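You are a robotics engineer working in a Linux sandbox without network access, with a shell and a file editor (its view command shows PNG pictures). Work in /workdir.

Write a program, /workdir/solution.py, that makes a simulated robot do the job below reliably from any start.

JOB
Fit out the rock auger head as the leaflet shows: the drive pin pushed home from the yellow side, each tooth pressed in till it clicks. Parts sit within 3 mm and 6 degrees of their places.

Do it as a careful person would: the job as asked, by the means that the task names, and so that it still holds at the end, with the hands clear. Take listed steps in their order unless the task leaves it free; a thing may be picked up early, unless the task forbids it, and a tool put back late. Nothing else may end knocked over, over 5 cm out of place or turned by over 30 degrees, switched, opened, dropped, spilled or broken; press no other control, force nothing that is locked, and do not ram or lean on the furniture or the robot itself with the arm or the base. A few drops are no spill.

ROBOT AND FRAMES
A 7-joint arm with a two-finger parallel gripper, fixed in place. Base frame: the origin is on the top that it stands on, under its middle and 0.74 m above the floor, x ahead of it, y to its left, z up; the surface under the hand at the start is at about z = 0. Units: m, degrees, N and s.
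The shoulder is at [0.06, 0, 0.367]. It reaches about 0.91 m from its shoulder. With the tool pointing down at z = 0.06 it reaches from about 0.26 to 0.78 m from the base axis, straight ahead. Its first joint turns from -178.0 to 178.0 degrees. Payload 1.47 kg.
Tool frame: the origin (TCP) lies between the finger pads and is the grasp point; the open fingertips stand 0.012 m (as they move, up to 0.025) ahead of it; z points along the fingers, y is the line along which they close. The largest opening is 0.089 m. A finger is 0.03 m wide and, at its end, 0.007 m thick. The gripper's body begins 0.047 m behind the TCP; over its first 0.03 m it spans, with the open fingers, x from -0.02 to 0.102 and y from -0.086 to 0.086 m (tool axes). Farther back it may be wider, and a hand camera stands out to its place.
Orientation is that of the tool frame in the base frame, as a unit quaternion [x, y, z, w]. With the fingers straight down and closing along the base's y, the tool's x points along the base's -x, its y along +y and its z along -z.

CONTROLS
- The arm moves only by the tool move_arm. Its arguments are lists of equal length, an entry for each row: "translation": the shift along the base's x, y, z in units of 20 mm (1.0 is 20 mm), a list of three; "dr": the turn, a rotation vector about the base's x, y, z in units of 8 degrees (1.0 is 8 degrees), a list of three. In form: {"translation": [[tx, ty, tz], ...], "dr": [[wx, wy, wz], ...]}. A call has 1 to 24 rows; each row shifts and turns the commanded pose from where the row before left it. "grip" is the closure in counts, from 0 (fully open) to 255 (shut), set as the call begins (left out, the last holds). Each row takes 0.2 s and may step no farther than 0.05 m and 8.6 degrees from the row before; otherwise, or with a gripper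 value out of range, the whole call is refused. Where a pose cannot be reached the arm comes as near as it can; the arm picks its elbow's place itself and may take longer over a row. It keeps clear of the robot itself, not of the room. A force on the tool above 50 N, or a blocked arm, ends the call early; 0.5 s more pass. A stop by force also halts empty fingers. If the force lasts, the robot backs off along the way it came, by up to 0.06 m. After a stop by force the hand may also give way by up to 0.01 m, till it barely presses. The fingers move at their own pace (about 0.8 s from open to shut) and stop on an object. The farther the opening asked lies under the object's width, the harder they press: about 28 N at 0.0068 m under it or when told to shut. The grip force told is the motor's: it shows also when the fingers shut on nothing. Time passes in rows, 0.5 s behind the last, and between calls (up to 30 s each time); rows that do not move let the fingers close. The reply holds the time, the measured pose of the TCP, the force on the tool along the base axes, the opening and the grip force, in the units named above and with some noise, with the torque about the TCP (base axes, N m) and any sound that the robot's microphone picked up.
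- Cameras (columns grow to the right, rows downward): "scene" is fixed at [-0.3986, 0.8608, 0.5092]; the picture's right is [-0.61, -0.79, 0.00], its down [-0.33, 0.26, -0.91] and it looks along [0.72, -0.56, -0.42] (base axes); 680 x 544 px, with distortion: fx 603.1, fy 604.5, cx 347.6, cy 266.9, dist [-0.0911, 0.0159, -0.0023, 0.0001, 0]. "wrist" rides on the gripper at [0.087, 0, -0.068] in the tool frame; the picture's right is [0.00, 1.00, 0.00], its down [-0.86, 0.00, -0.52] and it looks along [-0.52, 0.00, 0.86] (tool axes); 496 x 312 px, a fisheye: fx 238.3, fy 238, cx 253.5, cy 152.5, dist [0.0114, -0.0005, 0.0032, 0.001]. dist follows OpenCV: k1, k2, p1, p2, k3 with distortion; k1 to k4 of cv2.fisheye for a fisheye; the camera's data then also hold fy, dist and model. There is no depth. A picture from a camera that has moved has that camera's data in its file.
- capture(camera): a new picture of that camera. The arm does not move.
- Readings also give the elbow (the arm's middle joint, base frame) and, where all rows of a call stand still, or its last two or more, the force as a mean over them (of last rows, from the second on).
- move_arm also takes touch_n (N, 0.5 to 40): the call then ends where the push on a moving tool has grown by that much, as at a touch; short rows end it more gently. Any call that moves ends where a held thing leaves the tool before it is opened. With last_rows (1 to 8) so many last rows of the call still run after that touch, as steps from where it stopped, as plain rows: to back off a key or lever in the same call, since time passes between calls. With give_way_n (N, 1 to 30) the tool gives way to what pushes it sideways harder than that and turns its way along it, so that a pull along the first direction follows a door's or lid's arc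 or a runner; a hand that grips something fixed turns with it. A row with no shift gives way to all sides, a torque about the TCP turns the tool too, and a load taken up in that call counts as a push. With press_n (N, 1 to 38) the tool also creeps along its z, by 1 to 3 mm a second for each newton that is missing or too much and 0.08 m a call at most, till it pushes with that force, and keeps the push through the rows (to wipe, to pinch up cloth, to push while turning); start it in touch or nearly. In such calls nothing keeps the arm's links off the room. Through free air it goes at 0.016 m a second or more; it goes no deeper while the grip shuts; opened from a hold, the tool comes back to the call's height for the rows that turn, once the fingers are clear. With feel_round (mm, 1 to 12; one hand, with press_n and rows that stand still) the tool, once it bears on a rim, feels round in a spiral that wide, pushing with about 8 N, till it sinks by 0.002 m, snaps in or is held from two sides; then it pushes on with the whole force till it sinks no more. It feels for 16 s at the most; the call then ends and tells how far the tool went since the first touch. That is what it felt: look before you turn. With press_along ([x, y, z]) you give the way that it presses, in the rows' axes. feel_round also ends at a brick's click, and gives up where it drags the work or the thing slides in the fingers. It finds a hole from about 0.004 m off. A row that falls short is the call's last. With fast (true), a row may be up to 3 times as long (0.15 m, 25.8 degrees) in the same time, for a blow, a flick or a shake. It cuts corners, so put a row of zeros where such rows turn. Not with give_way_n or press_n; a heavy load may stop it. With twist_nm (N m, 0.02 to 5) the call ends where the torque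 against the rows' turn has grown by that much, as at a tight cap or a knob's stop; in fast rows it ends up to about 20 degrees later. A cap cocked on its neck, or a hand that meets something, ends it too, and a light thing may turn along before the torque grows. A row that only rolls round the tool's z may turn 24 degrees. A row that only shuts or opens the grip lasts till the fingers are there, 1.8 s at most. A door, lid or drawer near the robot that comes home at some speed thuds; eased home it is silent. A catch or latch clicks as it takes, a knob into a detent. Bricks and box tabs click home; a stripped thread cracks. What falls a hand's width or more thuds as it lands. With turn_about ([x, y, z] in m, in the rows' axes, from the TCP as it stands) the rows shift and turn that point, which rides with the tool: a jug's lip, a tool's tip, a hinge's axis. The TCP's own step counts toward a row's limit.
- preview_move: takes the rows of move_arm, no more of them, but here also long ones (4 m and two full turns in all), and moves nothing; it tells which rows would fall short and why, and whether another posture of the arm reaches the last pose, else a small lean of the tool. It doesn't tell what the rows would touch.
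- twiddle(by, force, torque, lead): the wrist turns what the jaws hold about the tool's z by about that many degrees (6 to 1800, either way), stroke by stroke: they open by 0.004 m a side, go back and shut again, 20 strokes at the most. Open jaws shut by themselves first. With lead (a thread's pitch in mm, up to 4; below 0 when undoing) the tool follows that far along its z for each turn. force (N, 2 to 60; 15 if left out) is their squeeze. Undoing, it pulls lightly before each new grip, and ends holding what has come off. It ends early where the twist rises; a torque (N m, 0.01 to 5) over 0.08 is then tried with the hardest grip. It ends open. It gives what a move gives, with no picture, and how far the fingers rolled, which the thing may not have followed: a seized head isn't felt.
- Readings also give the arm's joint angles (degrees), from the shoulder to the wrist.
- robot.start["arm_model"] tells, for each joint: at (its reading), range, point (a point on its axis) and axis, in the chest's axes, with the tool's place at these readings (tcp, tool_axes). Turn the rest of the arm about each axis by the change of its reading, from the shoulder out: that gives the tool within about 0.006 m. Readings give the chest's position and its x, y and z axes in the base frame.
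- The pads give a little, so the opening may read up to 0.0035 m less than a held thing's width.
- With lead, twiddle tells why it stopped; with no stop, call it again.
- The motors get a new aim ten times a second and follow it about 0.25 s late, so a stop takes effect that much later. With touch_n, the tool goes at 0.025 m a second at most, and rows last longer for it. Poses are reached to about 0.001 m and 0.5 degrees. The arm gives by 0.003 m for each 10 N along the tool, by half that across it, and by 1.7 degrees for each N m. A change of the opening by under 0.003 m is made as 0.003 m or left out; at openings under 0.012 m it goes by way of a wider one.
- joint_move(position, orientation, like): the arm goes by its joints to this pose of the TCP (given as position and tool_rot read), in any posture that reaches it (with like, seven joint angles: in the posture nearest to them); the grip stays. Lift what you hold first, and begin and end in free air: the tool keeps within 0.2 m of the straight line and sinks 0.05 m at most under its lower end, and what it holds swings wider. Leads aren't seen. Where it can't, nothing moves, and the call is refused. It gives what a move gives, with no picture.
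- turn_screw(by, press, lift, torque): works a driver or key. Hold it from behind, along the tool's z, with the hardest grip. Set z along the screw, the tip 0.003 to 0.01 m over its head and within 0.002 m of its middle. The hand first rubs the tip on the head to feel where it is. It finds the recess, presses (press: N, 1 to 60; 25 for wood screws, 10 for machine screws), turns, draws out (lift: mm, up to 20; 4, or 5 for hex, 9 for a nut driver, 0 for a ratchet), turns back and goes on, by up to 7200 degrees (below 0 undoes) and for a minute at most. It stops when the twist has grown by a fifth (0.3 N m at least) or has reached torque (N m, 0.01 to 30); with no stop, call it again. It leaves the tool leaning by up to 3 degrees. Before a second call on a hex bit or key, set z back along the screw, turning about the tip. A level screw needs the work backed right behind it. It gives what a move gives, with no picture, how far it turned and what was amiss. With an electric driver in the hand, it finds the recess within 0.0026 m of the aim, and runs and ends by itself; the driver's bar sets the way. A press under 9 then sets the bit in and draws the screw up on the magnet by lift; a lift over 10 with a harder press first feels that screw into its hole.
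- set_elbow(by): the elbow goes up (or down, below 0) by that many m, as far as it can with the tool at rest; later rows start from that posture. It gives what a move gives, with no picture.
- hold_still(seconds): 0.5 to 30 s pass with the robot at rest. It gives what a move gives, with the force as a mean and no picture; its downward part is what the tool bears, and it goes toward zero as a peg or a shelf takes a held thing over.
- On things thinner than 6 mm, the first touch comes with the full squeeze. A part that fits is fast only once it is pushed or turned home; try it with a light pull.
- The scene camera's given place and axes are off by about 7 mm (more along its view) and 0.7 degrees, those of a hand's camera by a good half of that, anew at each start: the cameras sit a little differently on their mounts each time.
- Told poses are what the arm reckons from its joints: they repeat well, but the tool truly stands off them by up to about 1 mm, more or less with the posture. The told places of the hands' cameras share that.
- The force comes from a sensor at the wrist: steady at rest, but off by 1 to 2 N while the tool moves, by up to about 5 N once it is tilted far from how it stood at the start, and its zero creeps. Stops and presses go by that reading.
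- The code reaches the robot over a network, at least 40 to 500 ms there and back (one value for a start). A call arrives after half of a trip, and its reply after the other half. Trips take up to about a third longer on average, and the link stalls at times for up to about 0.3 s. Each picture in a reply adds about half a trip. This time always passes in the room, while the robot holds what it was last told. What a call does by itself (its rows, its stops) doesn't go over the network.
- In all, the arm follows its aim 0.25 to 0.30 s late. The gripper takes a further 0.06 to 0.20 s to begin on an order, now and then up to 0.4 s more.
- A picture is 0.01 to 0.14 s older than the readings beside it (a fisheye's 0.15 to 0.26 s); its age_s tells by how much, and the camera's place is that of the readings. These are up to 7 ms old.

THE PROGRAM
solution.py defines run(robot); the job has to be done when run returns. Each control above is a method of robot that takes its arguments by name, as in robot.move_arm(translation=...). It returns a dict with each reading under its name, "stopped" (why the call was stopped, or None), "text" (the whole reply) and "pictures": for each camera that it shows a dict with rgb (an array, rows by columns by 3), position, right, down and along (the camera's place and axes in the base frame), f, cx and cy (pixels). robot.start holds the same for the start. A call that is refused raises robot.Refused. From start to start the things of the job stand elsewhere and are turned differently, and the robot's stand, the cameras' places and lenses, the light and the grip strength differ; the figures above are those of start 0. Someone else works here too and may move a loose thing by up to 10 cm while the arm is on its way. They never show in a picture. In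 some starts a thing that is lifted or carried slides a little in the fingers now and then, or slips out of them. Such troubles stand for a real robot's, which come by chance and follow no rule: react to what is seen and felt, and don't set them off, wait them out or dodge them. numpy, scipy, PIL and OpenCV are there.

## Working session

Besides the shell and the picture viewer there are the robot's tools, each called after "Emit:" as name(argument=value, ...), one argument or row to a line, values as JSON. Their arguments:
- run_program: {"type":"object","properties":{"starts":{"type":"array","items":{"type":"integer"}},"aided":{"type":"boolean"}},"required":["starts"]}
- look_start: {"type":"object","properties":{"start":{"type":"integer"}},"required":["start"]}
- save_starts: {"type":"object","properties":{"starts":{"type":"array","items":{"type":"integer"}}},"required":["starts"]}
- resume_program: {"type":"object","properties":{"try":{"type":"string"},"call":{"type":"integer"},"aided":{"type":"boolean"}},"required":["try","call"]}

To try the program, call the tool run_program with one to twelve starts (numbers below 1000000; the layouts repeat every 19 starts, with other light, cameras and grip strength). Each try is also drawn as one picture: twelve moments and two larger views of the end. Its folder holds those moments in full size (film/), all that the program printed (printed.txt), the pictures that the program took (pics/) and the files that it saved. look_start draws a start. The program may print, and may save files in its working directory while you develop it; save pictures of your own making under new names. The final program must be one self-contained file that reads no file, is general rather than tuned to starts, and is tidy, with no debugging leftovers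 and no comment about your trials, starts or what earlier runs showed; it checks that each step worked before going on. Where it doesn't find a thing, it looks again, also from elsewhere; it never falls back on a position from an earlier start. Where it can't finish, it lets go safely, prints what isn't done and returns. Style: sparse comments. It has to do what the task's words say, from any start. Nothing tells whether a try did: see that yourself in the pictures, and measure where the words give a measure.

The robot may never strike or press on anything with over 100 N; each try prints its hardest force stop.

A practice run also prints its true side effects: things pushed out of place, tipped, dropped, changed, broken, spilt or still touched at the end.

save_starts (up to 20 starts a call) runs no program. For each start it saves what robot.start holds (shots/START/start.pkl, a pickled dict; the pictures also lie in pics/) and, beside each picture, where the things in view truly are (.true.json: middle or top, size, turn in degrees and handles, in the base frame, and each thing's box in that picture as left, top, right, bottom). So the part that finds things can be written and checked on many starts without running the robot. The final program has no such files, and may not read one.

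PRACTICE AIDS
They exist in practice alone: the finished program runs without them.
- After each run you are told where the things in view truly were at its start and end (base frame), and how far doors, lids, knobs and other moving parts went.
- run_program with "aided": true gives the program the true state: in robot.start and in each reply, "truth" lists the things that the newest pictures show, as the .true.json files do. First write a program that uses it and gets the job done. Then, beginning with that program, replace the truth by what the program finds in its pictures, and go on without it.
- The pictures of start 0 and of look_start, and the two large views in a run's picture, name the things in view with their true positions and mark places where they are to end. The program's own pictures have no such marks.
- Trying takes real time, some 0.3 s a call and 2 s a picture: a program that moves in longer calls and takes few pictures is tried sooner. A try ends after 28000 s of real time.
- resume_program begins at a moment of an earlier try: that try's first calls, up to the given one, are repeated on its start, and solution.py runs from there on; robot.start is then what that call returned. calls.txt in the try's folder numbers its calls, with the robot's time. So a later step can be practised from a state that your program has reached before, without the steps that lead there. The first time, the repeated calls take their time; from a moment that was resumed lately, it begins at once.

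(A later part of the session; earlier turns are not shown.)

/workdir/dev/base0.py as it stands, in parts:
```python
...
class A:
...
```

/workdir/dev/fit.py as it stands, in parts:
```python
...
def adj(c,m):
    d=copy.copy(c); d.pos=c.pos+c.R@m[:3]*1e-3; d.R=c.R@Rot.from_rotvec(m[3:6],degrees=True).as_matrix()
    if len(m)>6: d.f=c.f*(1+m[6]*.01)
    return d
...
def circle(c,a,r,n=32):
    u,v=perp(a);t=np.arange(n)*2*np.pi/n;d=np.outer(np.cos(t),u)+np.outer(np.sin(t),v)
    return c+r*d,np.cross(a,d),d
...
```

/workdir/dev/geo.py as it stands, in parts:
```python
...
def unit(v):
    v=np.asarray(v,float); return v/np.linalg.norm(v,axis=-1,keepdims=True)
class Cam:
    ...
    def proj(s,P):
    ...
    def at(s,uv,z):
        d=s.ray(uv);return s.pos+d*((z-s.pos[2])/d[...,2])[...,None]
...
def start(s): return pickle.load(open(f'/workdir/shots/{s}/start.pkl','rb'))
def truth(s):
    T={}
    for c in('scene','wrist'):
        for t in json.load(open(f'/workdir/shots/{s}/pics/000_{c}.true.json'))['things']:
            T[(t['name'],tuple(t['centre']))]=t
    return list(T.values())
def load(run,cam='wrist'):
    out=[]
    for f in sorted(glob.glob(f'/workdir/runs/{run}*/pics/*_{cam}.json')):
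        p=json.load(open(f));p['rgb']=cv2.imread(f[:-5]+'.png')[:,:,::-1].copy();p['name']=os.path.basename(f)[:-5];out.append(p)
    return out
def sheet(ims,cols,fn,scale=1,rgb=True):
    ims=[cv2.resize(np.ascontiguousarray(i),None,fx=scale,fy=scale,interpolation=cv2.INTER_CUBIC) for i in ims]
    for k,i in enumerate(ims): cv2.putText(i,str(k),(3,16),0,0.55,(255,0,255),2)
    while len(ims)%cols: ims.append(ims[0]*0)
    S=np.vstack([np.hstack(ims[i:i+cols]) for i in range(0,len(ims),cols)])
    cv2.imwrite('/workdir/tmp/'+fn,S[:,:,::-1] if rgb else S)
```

View /workdir/tmp/a.png

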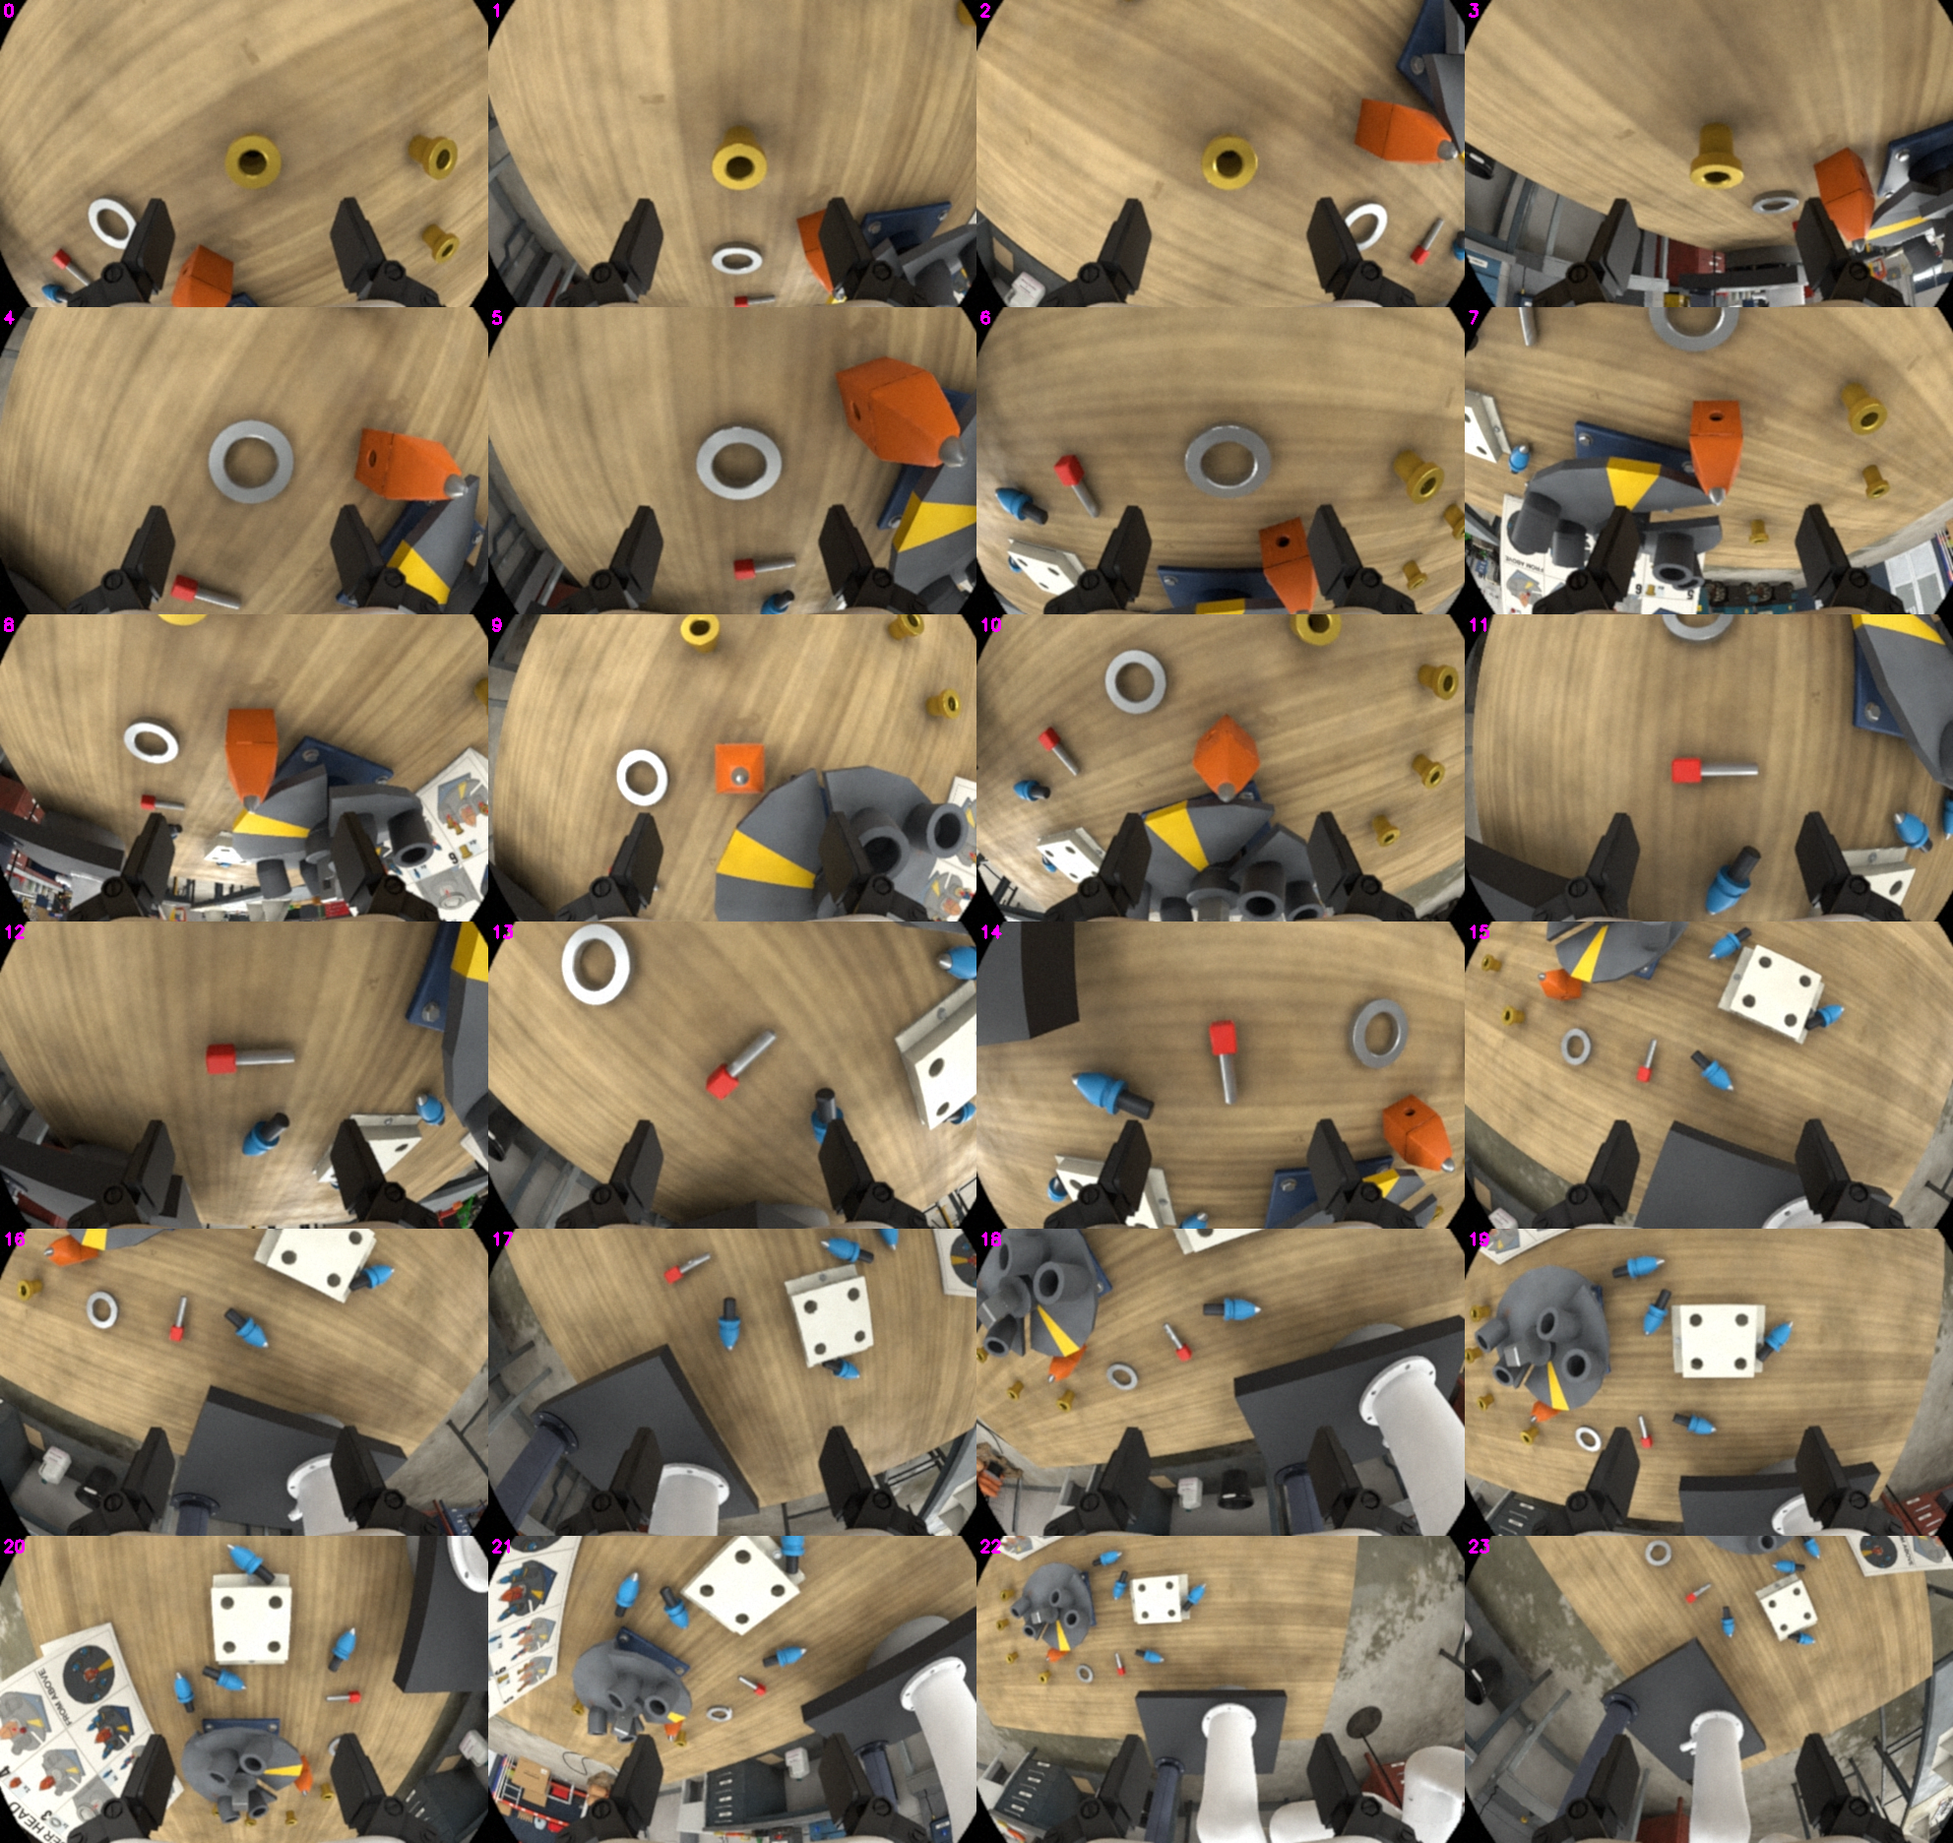

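View /workdir/tmp/b.png

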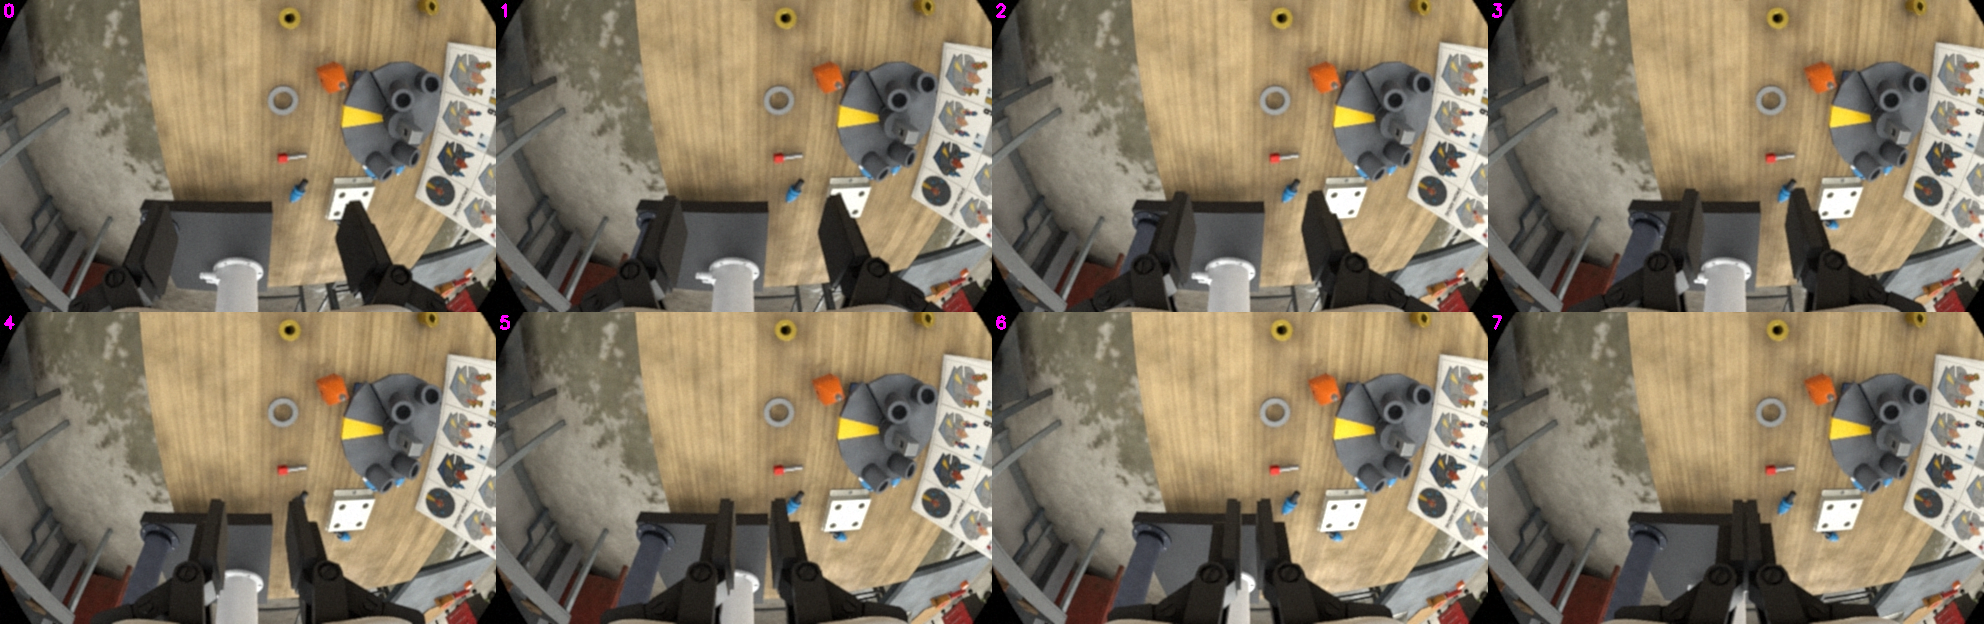

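```bash
cd /workdir/dev; python3 -c "
from fit import *
P=load('004');m=np.load('x_head2.npy')[:6]
def ortho(i,c,u,v,w=0.1,n=600):
    ca=adj(Cam(P[i+1]),m);u=unit(u);v=unit(v)
    s=(np.arange(n)-n/2)*w/n
    X=np.array(c)+s[None,:,None]*u-s[:,None,None]*v
    uv=ca.proj(X).astype(np.float32);im=cv2.remap(ca.rgb,uv[...,0],uv[...,1],cv2.INTER_CUBIC)
    im=(255*(im/255.)**.8).astype(np.uint8)
    for k in range(0,n,60):
        for j in range(0,n,60): cv2.circle(im,(k,j),1,(255,255,255),-1)
    return im
d=lambda a:np.array([np.cos(np.radians(a)),np.sin(np.radians(a)),0])
Z=[0,0,1]
ims=[ortho(14,(0.202,0.193,0.0135),d(-67-90),d(-67)),ortho(11,(0.182,0.285,0.007),d(6),d(96)),ortho(3,(0.159,0.555,0.019),d(-210),Z),
ortho(0,(0.159,0.555,0.037),d(0),d(90)),ortho(7,np.array((0.239,0.458,0.043))-0.019*d(24),d(-66),Z),ortho(8,np.array((0.239,0.458,0.043)),d(24),Z)]
sheet(ims,3,'a.png')
"
```

```text
(no output)
```

View /workdir/tmp/a.png

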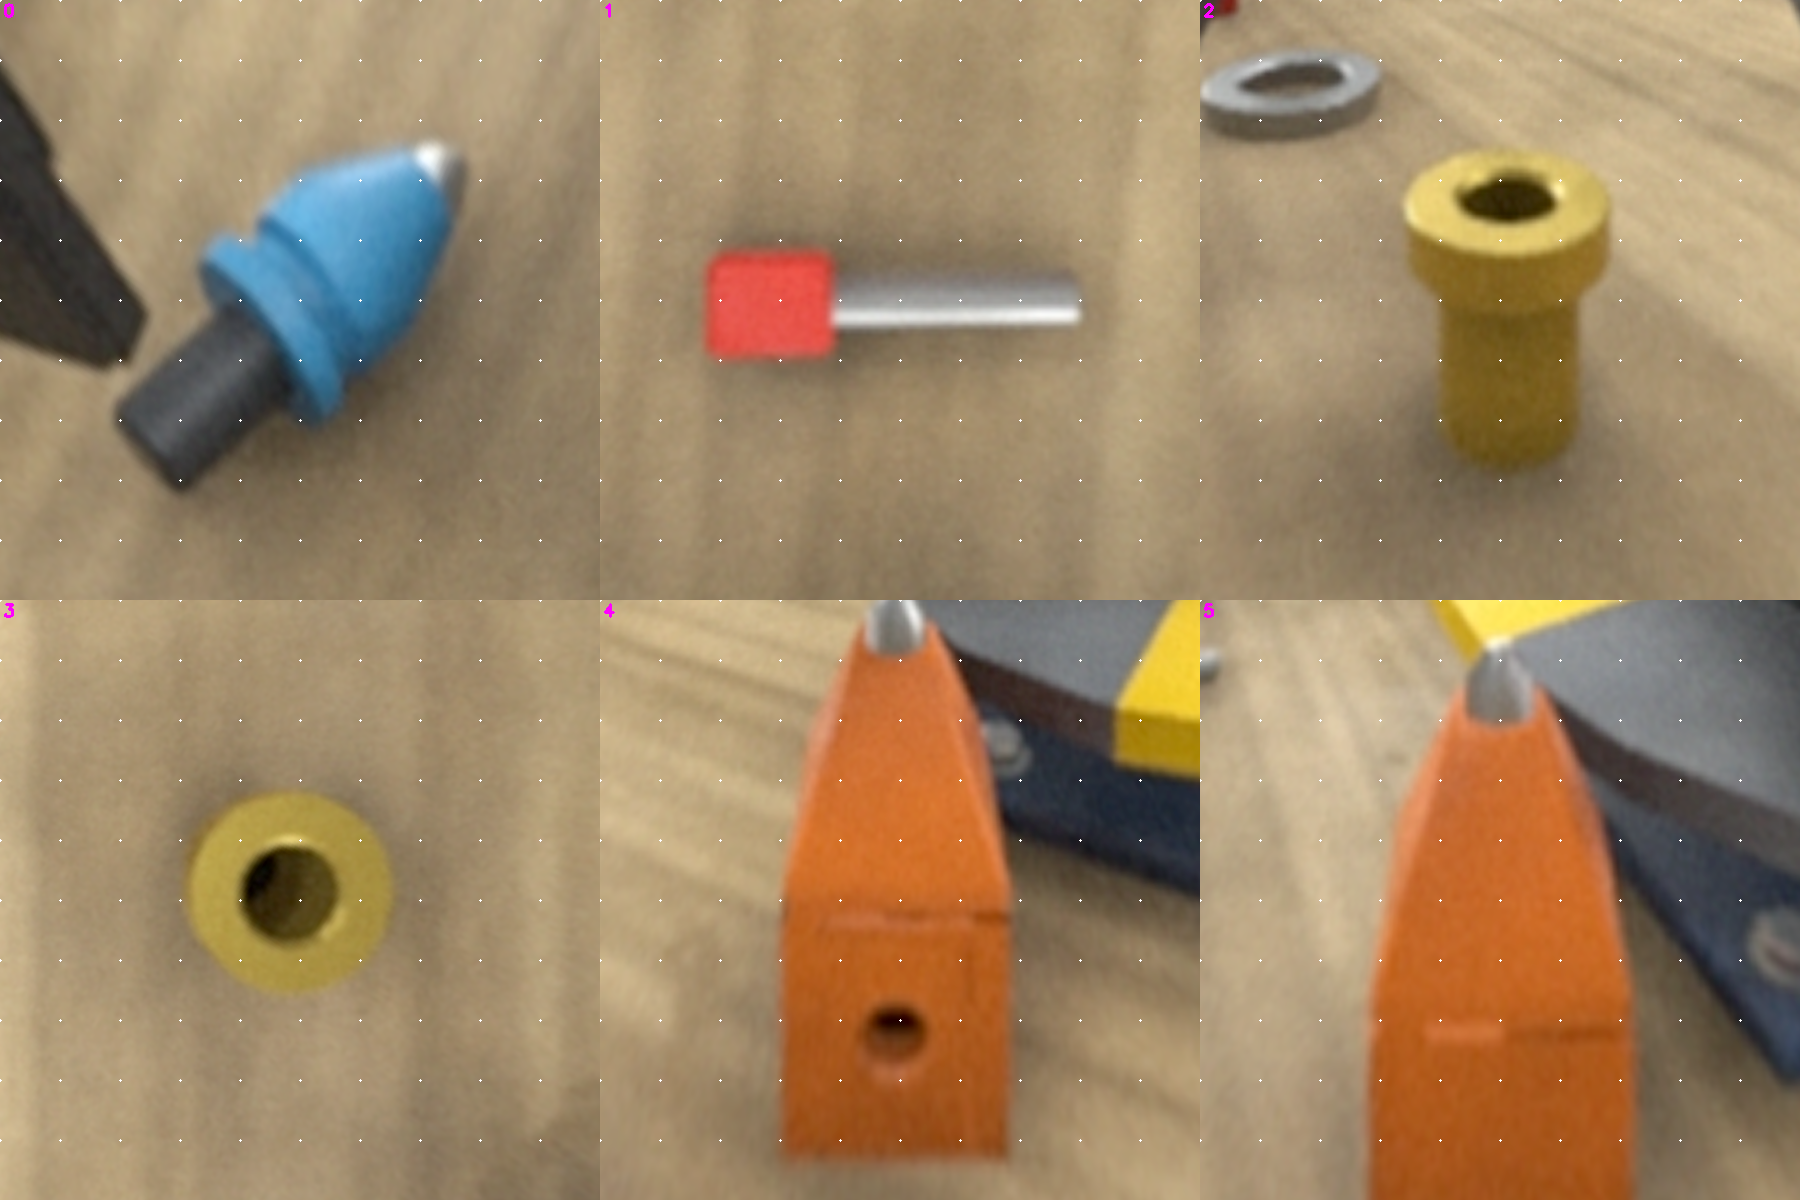

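```bash
cd /workdir/dev; python3 -c "
from fit import *
def ortho(ca,c,u,v,w=0.3,n=600,g=0.02):
    u=unit(u);v=unit(v)
    s=(np.arange(n)-n/2)*w/n
    X=np.array(c)+s[None,:,None]*u-s[:,None,None]*v
    uv=ca.proj(X).astype(np.float32);im=cv2.remap(ca.rgb,uv[...,0],uv[...,1],cv2.INTER_CUBIC)
    im=(255*(im/255.)**.6).astype(np.uint8);st=int(round(g/w*n))
    for k in range((n//2)%st,n,st):
        for j in range((n//2)%st,n,st): cv2.circle(im,(k,j),1,(255,0,0),-1)
    cv2.circle(im,(n//2,n//2+4*st),4,(0,255,0),-1)
    return im
ims=[]
for s,u in((13,[0,1,0]),(8,[0,1,0]),(9,[-1,0,0])):
    d=start(s);ca=Cam(d['pictures']['scene']);ims.append(ortho(ca,np.array(d['position'])+[0,0,0.08],u,[0,0,1]))
sheet(ims,3,'a.png')
P=load('004');m=np.load('x_head2.npy')[:6];C=[adj(Cam(p),m) for p in P]
ims=[ortho(C[23],[0,0,0.1],[0,-1,0],[1,0,0],0.5,600,0.05),ortho(C[20],[0.34,0.157,0.025],[0,-1,0],[1,0,0],0.2,600,0.02),ortho(C[21],[0.34,0.157,0.025],[0,-1,0],[1,0,0],0.2,600,0.02)]
sheet(ims,3,'b.png')
"; python3 -c "
import cv2,numpy as np
cv2.imwrite('/workdir/tmp/a.png',np.vstack([cv2.imread('/workdir/tmp/a.png'),cv2.imread('/workdir/tmp/b.png')]))"
```

```text
(no output)
```

View /workdir/tmp/a.png

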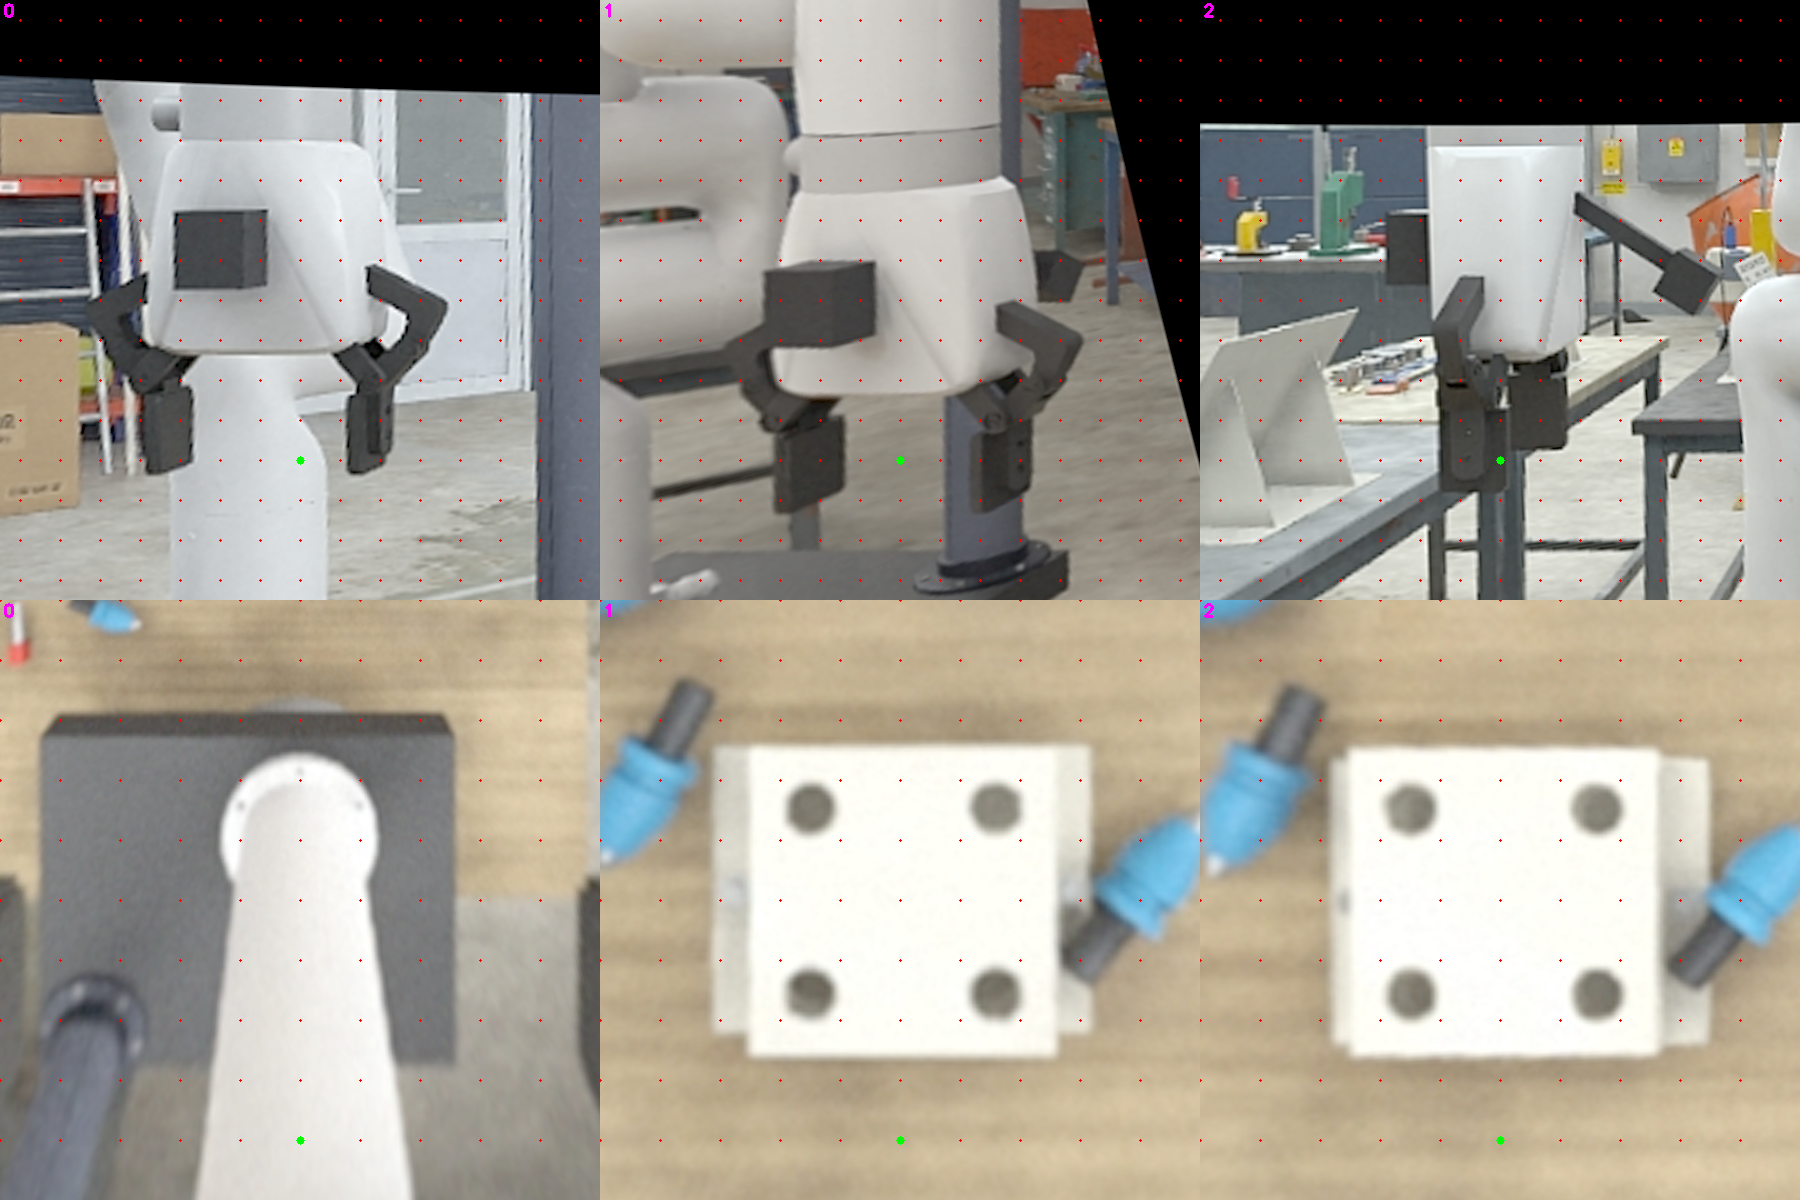

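Emit:
save_starts(
  starts=[19,20,21,22,38,39,1003,50017],
)

```text
shots/19: start.pkl, pics/000_scene.true.json, pics/000_wrist.true.json
shots/20: start.pkl, pics/000_scene.true.json, pics/000_wrist.true.json
shots/21: start.pkl, pics/000_scene.true.json, pics/000_wrist.true.json
shots/22: start.pkl, pics/000_scene.true.json, pics/000_wrist.true.json
shots/38: start.pkl, pics/000_scene.true.json, pics/000_wrist.true.json
shots/39: start.pkl, pics/000_scene.true.json, pics/000_wrist.true.json
shots/1003: start.pkl, pics/000_scene.true.json, pics/000_wrist.true.json
shots/50017: start.pkl, pics/000_scene.true.json, pics/000_wrist.true.json
```

```bash
cd /workdir/dev; python3 -c "
from geo import *
for s in (19,20,21,22,38,39,1003,50017):
    a=sorted((t['name'],t['centre']) for t in truth(s));b=sorted((t['name'],t['centre']) for t in truth(s%19))
    print(s,s%19,a==b,start(s)['position'],start(s%19)['position'],start(s)['pictures']['scene']['position'],start(s%19)['pictures']['scene']['position'])
    if a!=b: print(a[:3],b[:3])
L=[]
for s in range(19):
    for t in truth(s):
        c=t['centre'];r=np.hypot(c[0]-.06,c[1])
        if t['name']!='leaflet':L.append((round(r,3),s,t['name'],c[:2],t['foot_top_z']))
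L.sort()
for l in L[:14]+L[-22:]:print(l)
"
```

```text
19 0 False [0.2866, 0.3269, 0.3932] [0.2671, 0.4338, 0.3467] [-0.3735  0.8925  0.5068] [-0.3986  0.8608  0.5092]
[('bullet tooth', [0.202, 0.193, 0.014]), ('bullet tooth', [0.341, 0.073, 0.013]), ('bullet tooth', [0.381, 0.243, 0.013])] [('bullet tooth', [0.202, 0.193, 0.014]), ('bullet tooth', [0.341, 0.073, 0.013]), ('bullet tooth', [0.381, 0.243, 0.013])]
20 1 False [0.1906, -0.3113, 0.3567] [0.3669, -0.2795, 0.3486] [1.1892 0.0767 0.5176] [1.8657 0.412  0.6148]
[('bullet tooth', [0.085, -0.19, 0.014]), ('bullet tooth', [0.205, -0.124, 0.014]), ('bullet tooth', [0.349, -0.22, 0.014])] [('bullet tooth', [0.085, -0.19, 0.014]), ('bullet tooth', [0.205, -0.125, 0.014]), ('bullet tooth', [0.349, -0.22, 0.014])]
21 2 True [0.3901, 0.3645, 0.3835] [0.1978, 0.4669, 0.3859] [ 1.1893 -0.2326  0.572 ] [1.3333 0.0718 0.5222]
22 3 True [0.4545, 0.0434, 0.3742] [0.2687, 0.3286, 0.3555] [0.5128 1.2845 0.6247] [0.3826 0.9746 0.4149]
38 0 False [-0.0475, 0.382, 0.3797] [0.2671, 0.4338, 0.3467] [ 0.1231 -0.7449  0.6469] [-0.3986  0.8608  0.5092]
[('bullet tooth', [0.202, 0.193, 0.014]), ('bullet tooth', [0.341, 0.073, 0.013]), ('bullet tooth', [0.381, 0.243, 0.013])] [('bullet tooth', [0.202, 0.193, 0.014]), ('bullet tooth', [0.341, 0.073, 0.013]), ('bullet tooth', [0.381, 0.243, 0.013])]
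39 1 False [0.3903, -0.1759, 0.4164] [0.3669, -0.2795, 0.3486] [1.2327 0.059  0.3909] [1.8657 0.412  0.6148]
[('bullet tooth', [0.085, -0.19, 0.014]), ('bullet tooth', [0.205, -0.125, 0.014]), ('bullet tooth', [0.349, -0.22, 0.014])] [('bullet tooth', [0.085, -0.19, 0.014]), ('bullet tooth', [0.205, -0.125, 0.014]), ('bullet tooth', [0.349, -0.22, 0.014])]
1003 15 False [0.4546, 0.2174, 0.3905] [0.1879, 0.4109, 0.3247] [0.5661 1.0415 0.511 ] [0.8452 1.3256 0.5734]
[('bullet tooth', [0.347, 0.311, 0.014]), ('bullet tooth', [0.454, 0.282, 0.014]), ('bullet tooth', [0.469, 0.028, 0.014])] [('bullet tooth', [0.347, 0.31, 0.014]), ('bullet tooth', [0.455, 0.282, 0.014]), ('bullet tooth', [0.469, 0.028, 0.014])]
50017 9 False [0.4437, 0.2972, 0.3388] [0.166, 0.3769, 0.3605] [0.0153 1.1167 0.5615] [-0.0708  1.1087  0.5138]
[('bullet tooth', [0.218, 0.02, 0.014]), ('bullet tooth', [0.218, 0.359, 0.014]), ('bullet tooth', [0.397, 0.214, 0.014])] [('bullet tooth', [0.218, 0.02, 0.014]), ('bullet tooth', [0.218, 0.359, 0.014]), ('bullet tooth', [0.397, 0.214, 0.014])]
(np.float64(0.14), 10, 'wear sleeve', [0.194, -0.039], [0.0, 0.037])
(np.float64(0.159), 9, 'bullet tooth', [0.218, 0.02], [-0.007, 0.034])
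(np.float64(0.172), 17, 'wear sleeve', [0.172, 0.13], [0.0, 0.037])
(np.float64(0.189), 4, 'bullet tooth', [0.247, -0.025], [-0.005, 0.031])
(np.float64(0.191), 1, 'bullet tooth', [0.205, -0.125], [-0.008, 0.035])
(np.float64(0.192), 1, 'bullet tooth', [0.085, -0.19], [-0.005, 0.033])
(np.float64(0.192), 6, 'drive pin', [0.247, 0.044], [-0.003, 0.018])
(np.float64(0.203), 7, 'bullet tooth', [0.12, -0.194], [-0.008, 0.035])
(np.float64(0.206), 4, 'bullet tooth', [0.223, 0.126], [-0.005, 0.031])
(np.float64(0.207), 10, 'pilot point', [0.244, -0.094], [0.0, 0.086])
(np.float64(0.216), 3, 'bullet tooth', [0.271, -0.044], [-0.006, 0.034])
(np.float64(0.232), 17, 'wear sleeve', [0.282, 0.067], [0.0, 0.037])
(np.float64(0.233), 2, 'wear sleeve', [0.235, 0.154], [0.0, 0.037])
(np.float64(0.236), 4, 'bullet tooth', [0.296, 0.006], [-0.007, 0.034])
(np.float64(0.714), 18, 'wear sleeve', [0.368, 0.644], [0.0, 0.037])
(np.float64(0.718), 12, 'wear sleeve', [0.778, -0.015], [0.0, 0.037])
(np.float64(0.72), 0, 'wear sleeve', [0.427, 0.619], [0.0, 0.037])
(np.float64(0.726), 6, 'wear sleeve', [0.708, 0.327], [0.0, 0.037])
(np.float64(0.729), 11, 'bullet tooth', [0.716, -0.319], [-0.006, 0.033])
(np.float64(0.73), 14, 'wear sleeve', [0.147, 0.725], [0.0, 0.037])
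(np.float64(0.735), 0, 'wear sleeve', [0.345, 0.678], [0.0, 0.037])
(np.float64(0.74), 16, 'wear sleeve', [0.785, 0.15], [0.0, 0.037])
(np.float64(0.743), 8, 'wear sleeve', [0.727, 0.328], [0.0, 0.037])
(np.float64(0.744), 5, 'wear sleeve', [0.778, 0.194], [0.0, 0.037])
(np.float64(0.756), 18, 'wear collar', [0.074, 0.756], [0.0, 0.01])
(np.float64(0.762), 1, 'wear sleeve', [0.76, -0.302], [0.0, 0.037])
(np.float64(0.763), 14, 'wear sleeve', [0.343, 0.709], [0.0, 0.037])
(np.float64(0.774), 4, 'wear sleeve', [0.45, 0.669], [0.0, 0.037])
(np.float64(0.775), 2, 'bullet tooth', [0.803, 0.219], [-0.007, 0.034])
(np.float64(0.779), 10, 'bullet tooth', [0.726, -0.405], [-0.006, 0.033])
(np.float64(0.779), 13, 'bullet tooth', [0.575, 0.584], [-0.005, 0.032])
(np.float64(0.79), 13, 'pilot point', [0.279, 0.759], [0.0, 0.086])
(np.float64(0.792), 18, 'wear sleeve', [0.363, 0.732], [0.0, 0.037])
(np.float64(0.797), 11, 'bullet tooth', [0.822, -0.233], [-0.005, 0.031])
(np.float64(0.8), 3, 'wear sleeve', [0.818, 0.257], [0.0, 0.037])
(np.float64(0.806), 17, 'bullet tooth', [0.817, 0.278], [-0.006, 0.033])
```

```bash
mkdir -p /workdir/src && cd /workdir/src && cat > p1_geometry.py <<'E'
"""Fits out the rock auger head: collar, pilot point, drive pin, four sleeves, four teeth."""
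import itertools

import cv2
import numpy as np
from scipy.spatial.transform import Rotation

MM = 1e-3
EX, EY, EZ = np.eye(3)
DOWN = np.diag([-1.0, 1.0, -1.0])


class Trouble(Exception):
    """A step did not work out."""


# ---------------------------------------------------------------- geometry

def unit(v):
    v = np.asarray(v, float)
    return v / (np.linalg.norm(v, axis=-1, keepdims=True) + 1e-12)


def spin(vector):
    return Rotation.from_rotvec(vector, degrees=True).as_matrix()


def spin_of(R):
    return Rotation.from_matrix(R).as_rotvec(degrees=True)


def angle(a, b):
    return np.degrees(np.arccos(np.clip(np.dot(unit(a), unit(b)), -1, 1)))


def swing(a, b):
    """The least rotation that takes direction a to b."""
    return spin(unit(np.cross(a, b)) * angle(a, b))


def pose(p=(0, 0, 0), R=None):
    T = np.eye(4)
    T[:3, 3] = p
    if R is not None:
        T[:3, :3] = R
    return T


def turned(axis, degrees):
    return pose(R=spin(np.asarray(axis, float) * degrees))


def shifted(T, by):
    T = T.copy()
    T[..., :3, 3] += by
    return T


def inv(T):
    return np.linalg.inv(T)


def apply(T, P):
    return P @ np.swapaxes(T[..., :3, :3], -1, -2) + (T[..., None, :3, 3] if T.ndim > 2 else T[:3, 3])


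def apart(A, B):
    return np.linalg.norm(A[:3, 3] - B[:3, 3]), np.linalg.norm(spin_of(A[:3, :3] @ B[:3, :3].T))


def between(A, B, share):
    turn = spin_of(B[:3, :3] @ A[:3, :3].T)
    return pose(A[:3, 3] + share * (B[:3, 3] - A[:3, 3]), spin(turn * share) @ A[:3, :3])


class Loft:
    """A convex piece between two level outlines, round (size: radius) or rectangular (half sides), in mm."""

    def __init__(self, colour, z0, z1, size0, size1=None, at=None):
        self.colour, self.round = colour, np.isscalar(size0)
        self.at = np.eye(4) if at is None else at
        self.z = np.array([z0, z1]) * MM
        self.size = np.array([size0, size0 if size1 is None else size1], float) * MM
        t = np.arange(16) * np.pi / 8
        outline = np.c_[np.cos(t), np.sin(t)] * 1.01 if self.round else np.array([[1, -1], [1, 1], [-1, 1], [-1, -1]])
        low, high = (apply(self.at, np.c_[outline * s, np.full(len(outline), z)]) for s, z in zip(self.size, self.z))
        sides = unit(np.cross(np.roll(low, -1, 0) - low, high - low))
        self.normals = np.vstack([sides, -self.at[:3, 2], self.at[:3, 2]])
        self.offsets = np.sum(self.normals * np.vstack([low, low[0], high[0]]), 1)
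        self.rings = np.array([low, high])
        self.corners = np.vstack([low, high])
        self.middle = self.corners.mean(0)
        self.radius = np.linalg.norm(self.corners - self.middle, axis=1).max()

    def distance(self, P):
        return (self.normals @ P.T - self.offsets[:, None]).max(0)

    def hit(self, origin, rays):
        """How far each ray goes till it meets the piece."""
        slope = self.normals @ rays.T
        t = (self.offsets - self.normals @ origin)[:, None] / np.where(np.abs(slope) < 1e-9, 1e-9, slope)
        enter, leave = np.where(slope < 0, t, -np.inf).max(0), np.where(slope >= 0, t, np.inf).min(0)
        return np.where((enter < leave) & (enter > 0), enter, np.inf)

    def skin(self, step):
        def across(a, b):
            return np.linspace(a, b, int(np.ceil(np.linalg.norm(b - a, axis=-1).max() / step)) + 1)

        low, high = self.rings
        ring = np.concatenate([across(self.rings[:, i - 1], self.rings[:, i])[1:] for i in range(len(low))])
        points = [across(ring[:, 0], ring[:, 1]).reshape(-1, 3)]
        for end in (low, high):
            grid = across(end.mean(0) + 0 * end, end) if self.round else across(across(end[0], end[1]), across(end[3], end[2]))
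            points.append(grid[1:-1].reshape(-1, 3))
        return np.vstack(points)


def box(colour, x, y, z, at=None):
    middle = pose([np.mean(x) * MM, np.mean(y) * MM, 0])
    return Loft(colour, z[0], z[1], (np.ptp(x) / 2, np.ptp(y) / 2), at=middle if at is None else at @ middle)


class Shape:
    """Lofts, the holes that show in them (middle, axis, radius in mm) and the skin used against collisions."""

    def __init__(self, lofts, holes=(), step=None):
        self.lofts = lofts
        self.holes = [(np.array(c, float) * MM, unit(a), r * MM) for c, a, r in holes]
        self.corners = np.vstack([piece.corners for piece in lofts])
        self.middle = (self.corners.min(0) + self.corners.max(0)) / 2
        self.radius = np.linalg.norm(self.corners - self.middle, axis=1).max()
        self.points = np.vstack([piece.skin(step * MM) for piece in lofts]) if step else None


class Body:
    """A shape at a pose."""

    def __init__(self, kind, T, shape=None):
        self.kind, self.T, self.shape = kind, T, shape or SHAPES[kind]

    @property
    def middle(self):
        return apply(self.T, self.shape.middle)

    @property
    def axis(self):
        return self.T[:3, 2]

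    def distance(self, P, far):
        """Distance of points from the body, capped at far."""
        out = np.full(len(P), far)
        near = np.flatnonzero(np.sum((P - self.middle) ** 2, 1) < (self.shape.radius + far) ** 2)
        local = apply(inv(self.T), P[near])
        for piece in self.shape.lofts if len(near) else ():
            i = np.flatnonzero(np.sum((local - piece.middle) ** 2, 1) < (piece.radius + far) ** 2)
            if len(i):
                out[near[i]] = np.minimum(out[near[i]], piece.distance(local[i]))
        return out

    def hits(self, origin, rays):
        """Distance along each ray to each loft."""
        origin, rays = apply(inv(self.T), origin), rays @ self.T[:3, :3]
        out = np.full((len(self.shape.lofts), len(rays)), np.inf)
        for k, piece in enumerate(self.shape.lofts):
            to = piece.middle - origin
            i = np.flatnonzero(to @ to - (rays @ to) ** 2 < piece.radius ** 2)
            if len(i):
                out[k, i] = piece.hit(origin, rays[i])
        return out


E
cat > p2_shapes.py <<'E'
# ---------------------------------------------------------------- the things (mm; a part's z points out of its seat)

def pocket(side, top, heading):
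    return turned(EZ, side) @ pose(np.array(top) * MM) @ turned(EZ, heading) @ turned(EY, 22)


# The head's x points to its yellow side.
POCKETS = [pocket(side, top, heading) for side in (0, 180)
           for top, heading in (((31.1, -52.9, 119.5), 17.3), ((-19.8, -84.7, 119.5), -23.0))]
WEDGE = np.array([[30, -5.3, 65.3], [106.2, -18.9, 65.0], [106.2, 18.9, 69.1], [30, 5.3, 68.3]]) * MM
LEAFLET_LEAN = turned(EY, -30)

SHAPES = {
    'collar': Shape([Loft('steel', 0, 10, 28)], [((0, 0, 10), EZ, 18)], step=6),
    'pilot': Shape([Loft('orange', 0, 42, (19, 19)), Loft('orange', 42, 76, (19, 19), (5.5, 5.5)),
                    Loft('carbide', 76, 86, 5.5, 2)],
                   [((19, 0, 22), EX, 5.5), ((-19, 0, 22), -EX, 5.5)], step=7),
    'pin': Shape([Loft('steel', 0, 42, 4.5), Loft('red', 42, 62, (8, 8))], step=6),
    'sleeve': Shape([Loft('brass', 0, 28, 11.5), Loft('brass', 28, 37, 17)], [((0, 0, 37), EZ, 8.2)], step=6),
    'tooth': Shape([Loft('dark', 0, 26, 7.5), Loft('blue', 26, 32, 14), Loft('blue', 32, 36, 10.5),
                    Loft('blue', 36, 48, 12.5), Loft('blue', 48, 66, 12.5, 6), Loft('carbide', 66, 74, 5, 1.5)], step=6),
    'head': Shape([box('navy', (-70, 70), (-70, 70), (0, 14)), Loft('grey', 0, 90, 28), Loft('grey', 46, 68, 108),
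                   Loft('grey', 90, 140, (12, 12))]
                  + [box('grey', (-55, 70), (28, 100), (66, 82), turned(EZ, side + 10)) for side in (0, 180)]
                  + [Loft('grey', -45, 0, 18.9, at=T) for T in POCKETS]),
    'block': Shape([Loft('white', 0, 25, (51, 51)), Loft('tab', 0, 4, (51, 67))],
                   [((x, y, 25), EZ, 8.2) for x in (-31, 31) for y in (-31, 31)]),
    'leaflet': Shape([box('white', (-3, 0), (-210, 210), (0, 305), LEAFLET_LEAN),
                      box('foot', (-193, -2), (-210, 210), (0, 3))]),
    'stand': Shape([box('black', (-135, 137), (-129, 216), (68, 100)),
                    Loft('grey', 0, 70, 95, at=pose([0.04, 0, 0])), Loft('black', 100, 1200, 28, at=pose([-0.095, 0.172, 0]))]),
    'column': Shape([Loft('white', 100, 300, 62, at=pose([0.06, 0, 0])), Loft('white', 290, 430, 85, at=pose([0.06, 0, 0]))]),
}

E
cat > ../dev/build.sh <<'E'
#!/bin/bash
cd /workdir/src; cat p?_*.py > ../dev/sol.py
E
chmod +x ../dev/build.sh; ../dev/build.sh; cd ../dev; python3 -c "
import sol
for k,s in sol.SHAPES.items(): print(k,None if s.points is None else s.points.shape)
from fit import *
P=load('003');m=np.load('x_head2.npy')[:6];C=[adj(Cam(p),m) for p in P]
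a=cv2.resize(P[21]['rgb'],None,fx=2,fy=2);b=cv2.resize(P[23]['rgb'],None,fx=2,fy=2)
L=sol.pose([0.63,0.363,0])@sol.turned(sol.EZ,-83-90)@sol.pose([0.0965,0,0])
for im,c in((a,C[21]),(b,C[23])):
    for lo in sol.SHAPES['leaflet'].lofts:
        for p in lo.skin(0.05) if 0 else lo.corners:
            u=c.proj(sol.apply(L,p))*2+.5;cv2.circle(im,tuple(u.astype(int)),3,(255,0,0),-1)
sheet([a,b],2,'a.png')
"
```

```text
collar (224, 3)
pilot (492, 3)
pin (204, 3)
sleeve (288, 3)
tooth (576, 3)
head None
block None
leaflet None
stand None
column None
```

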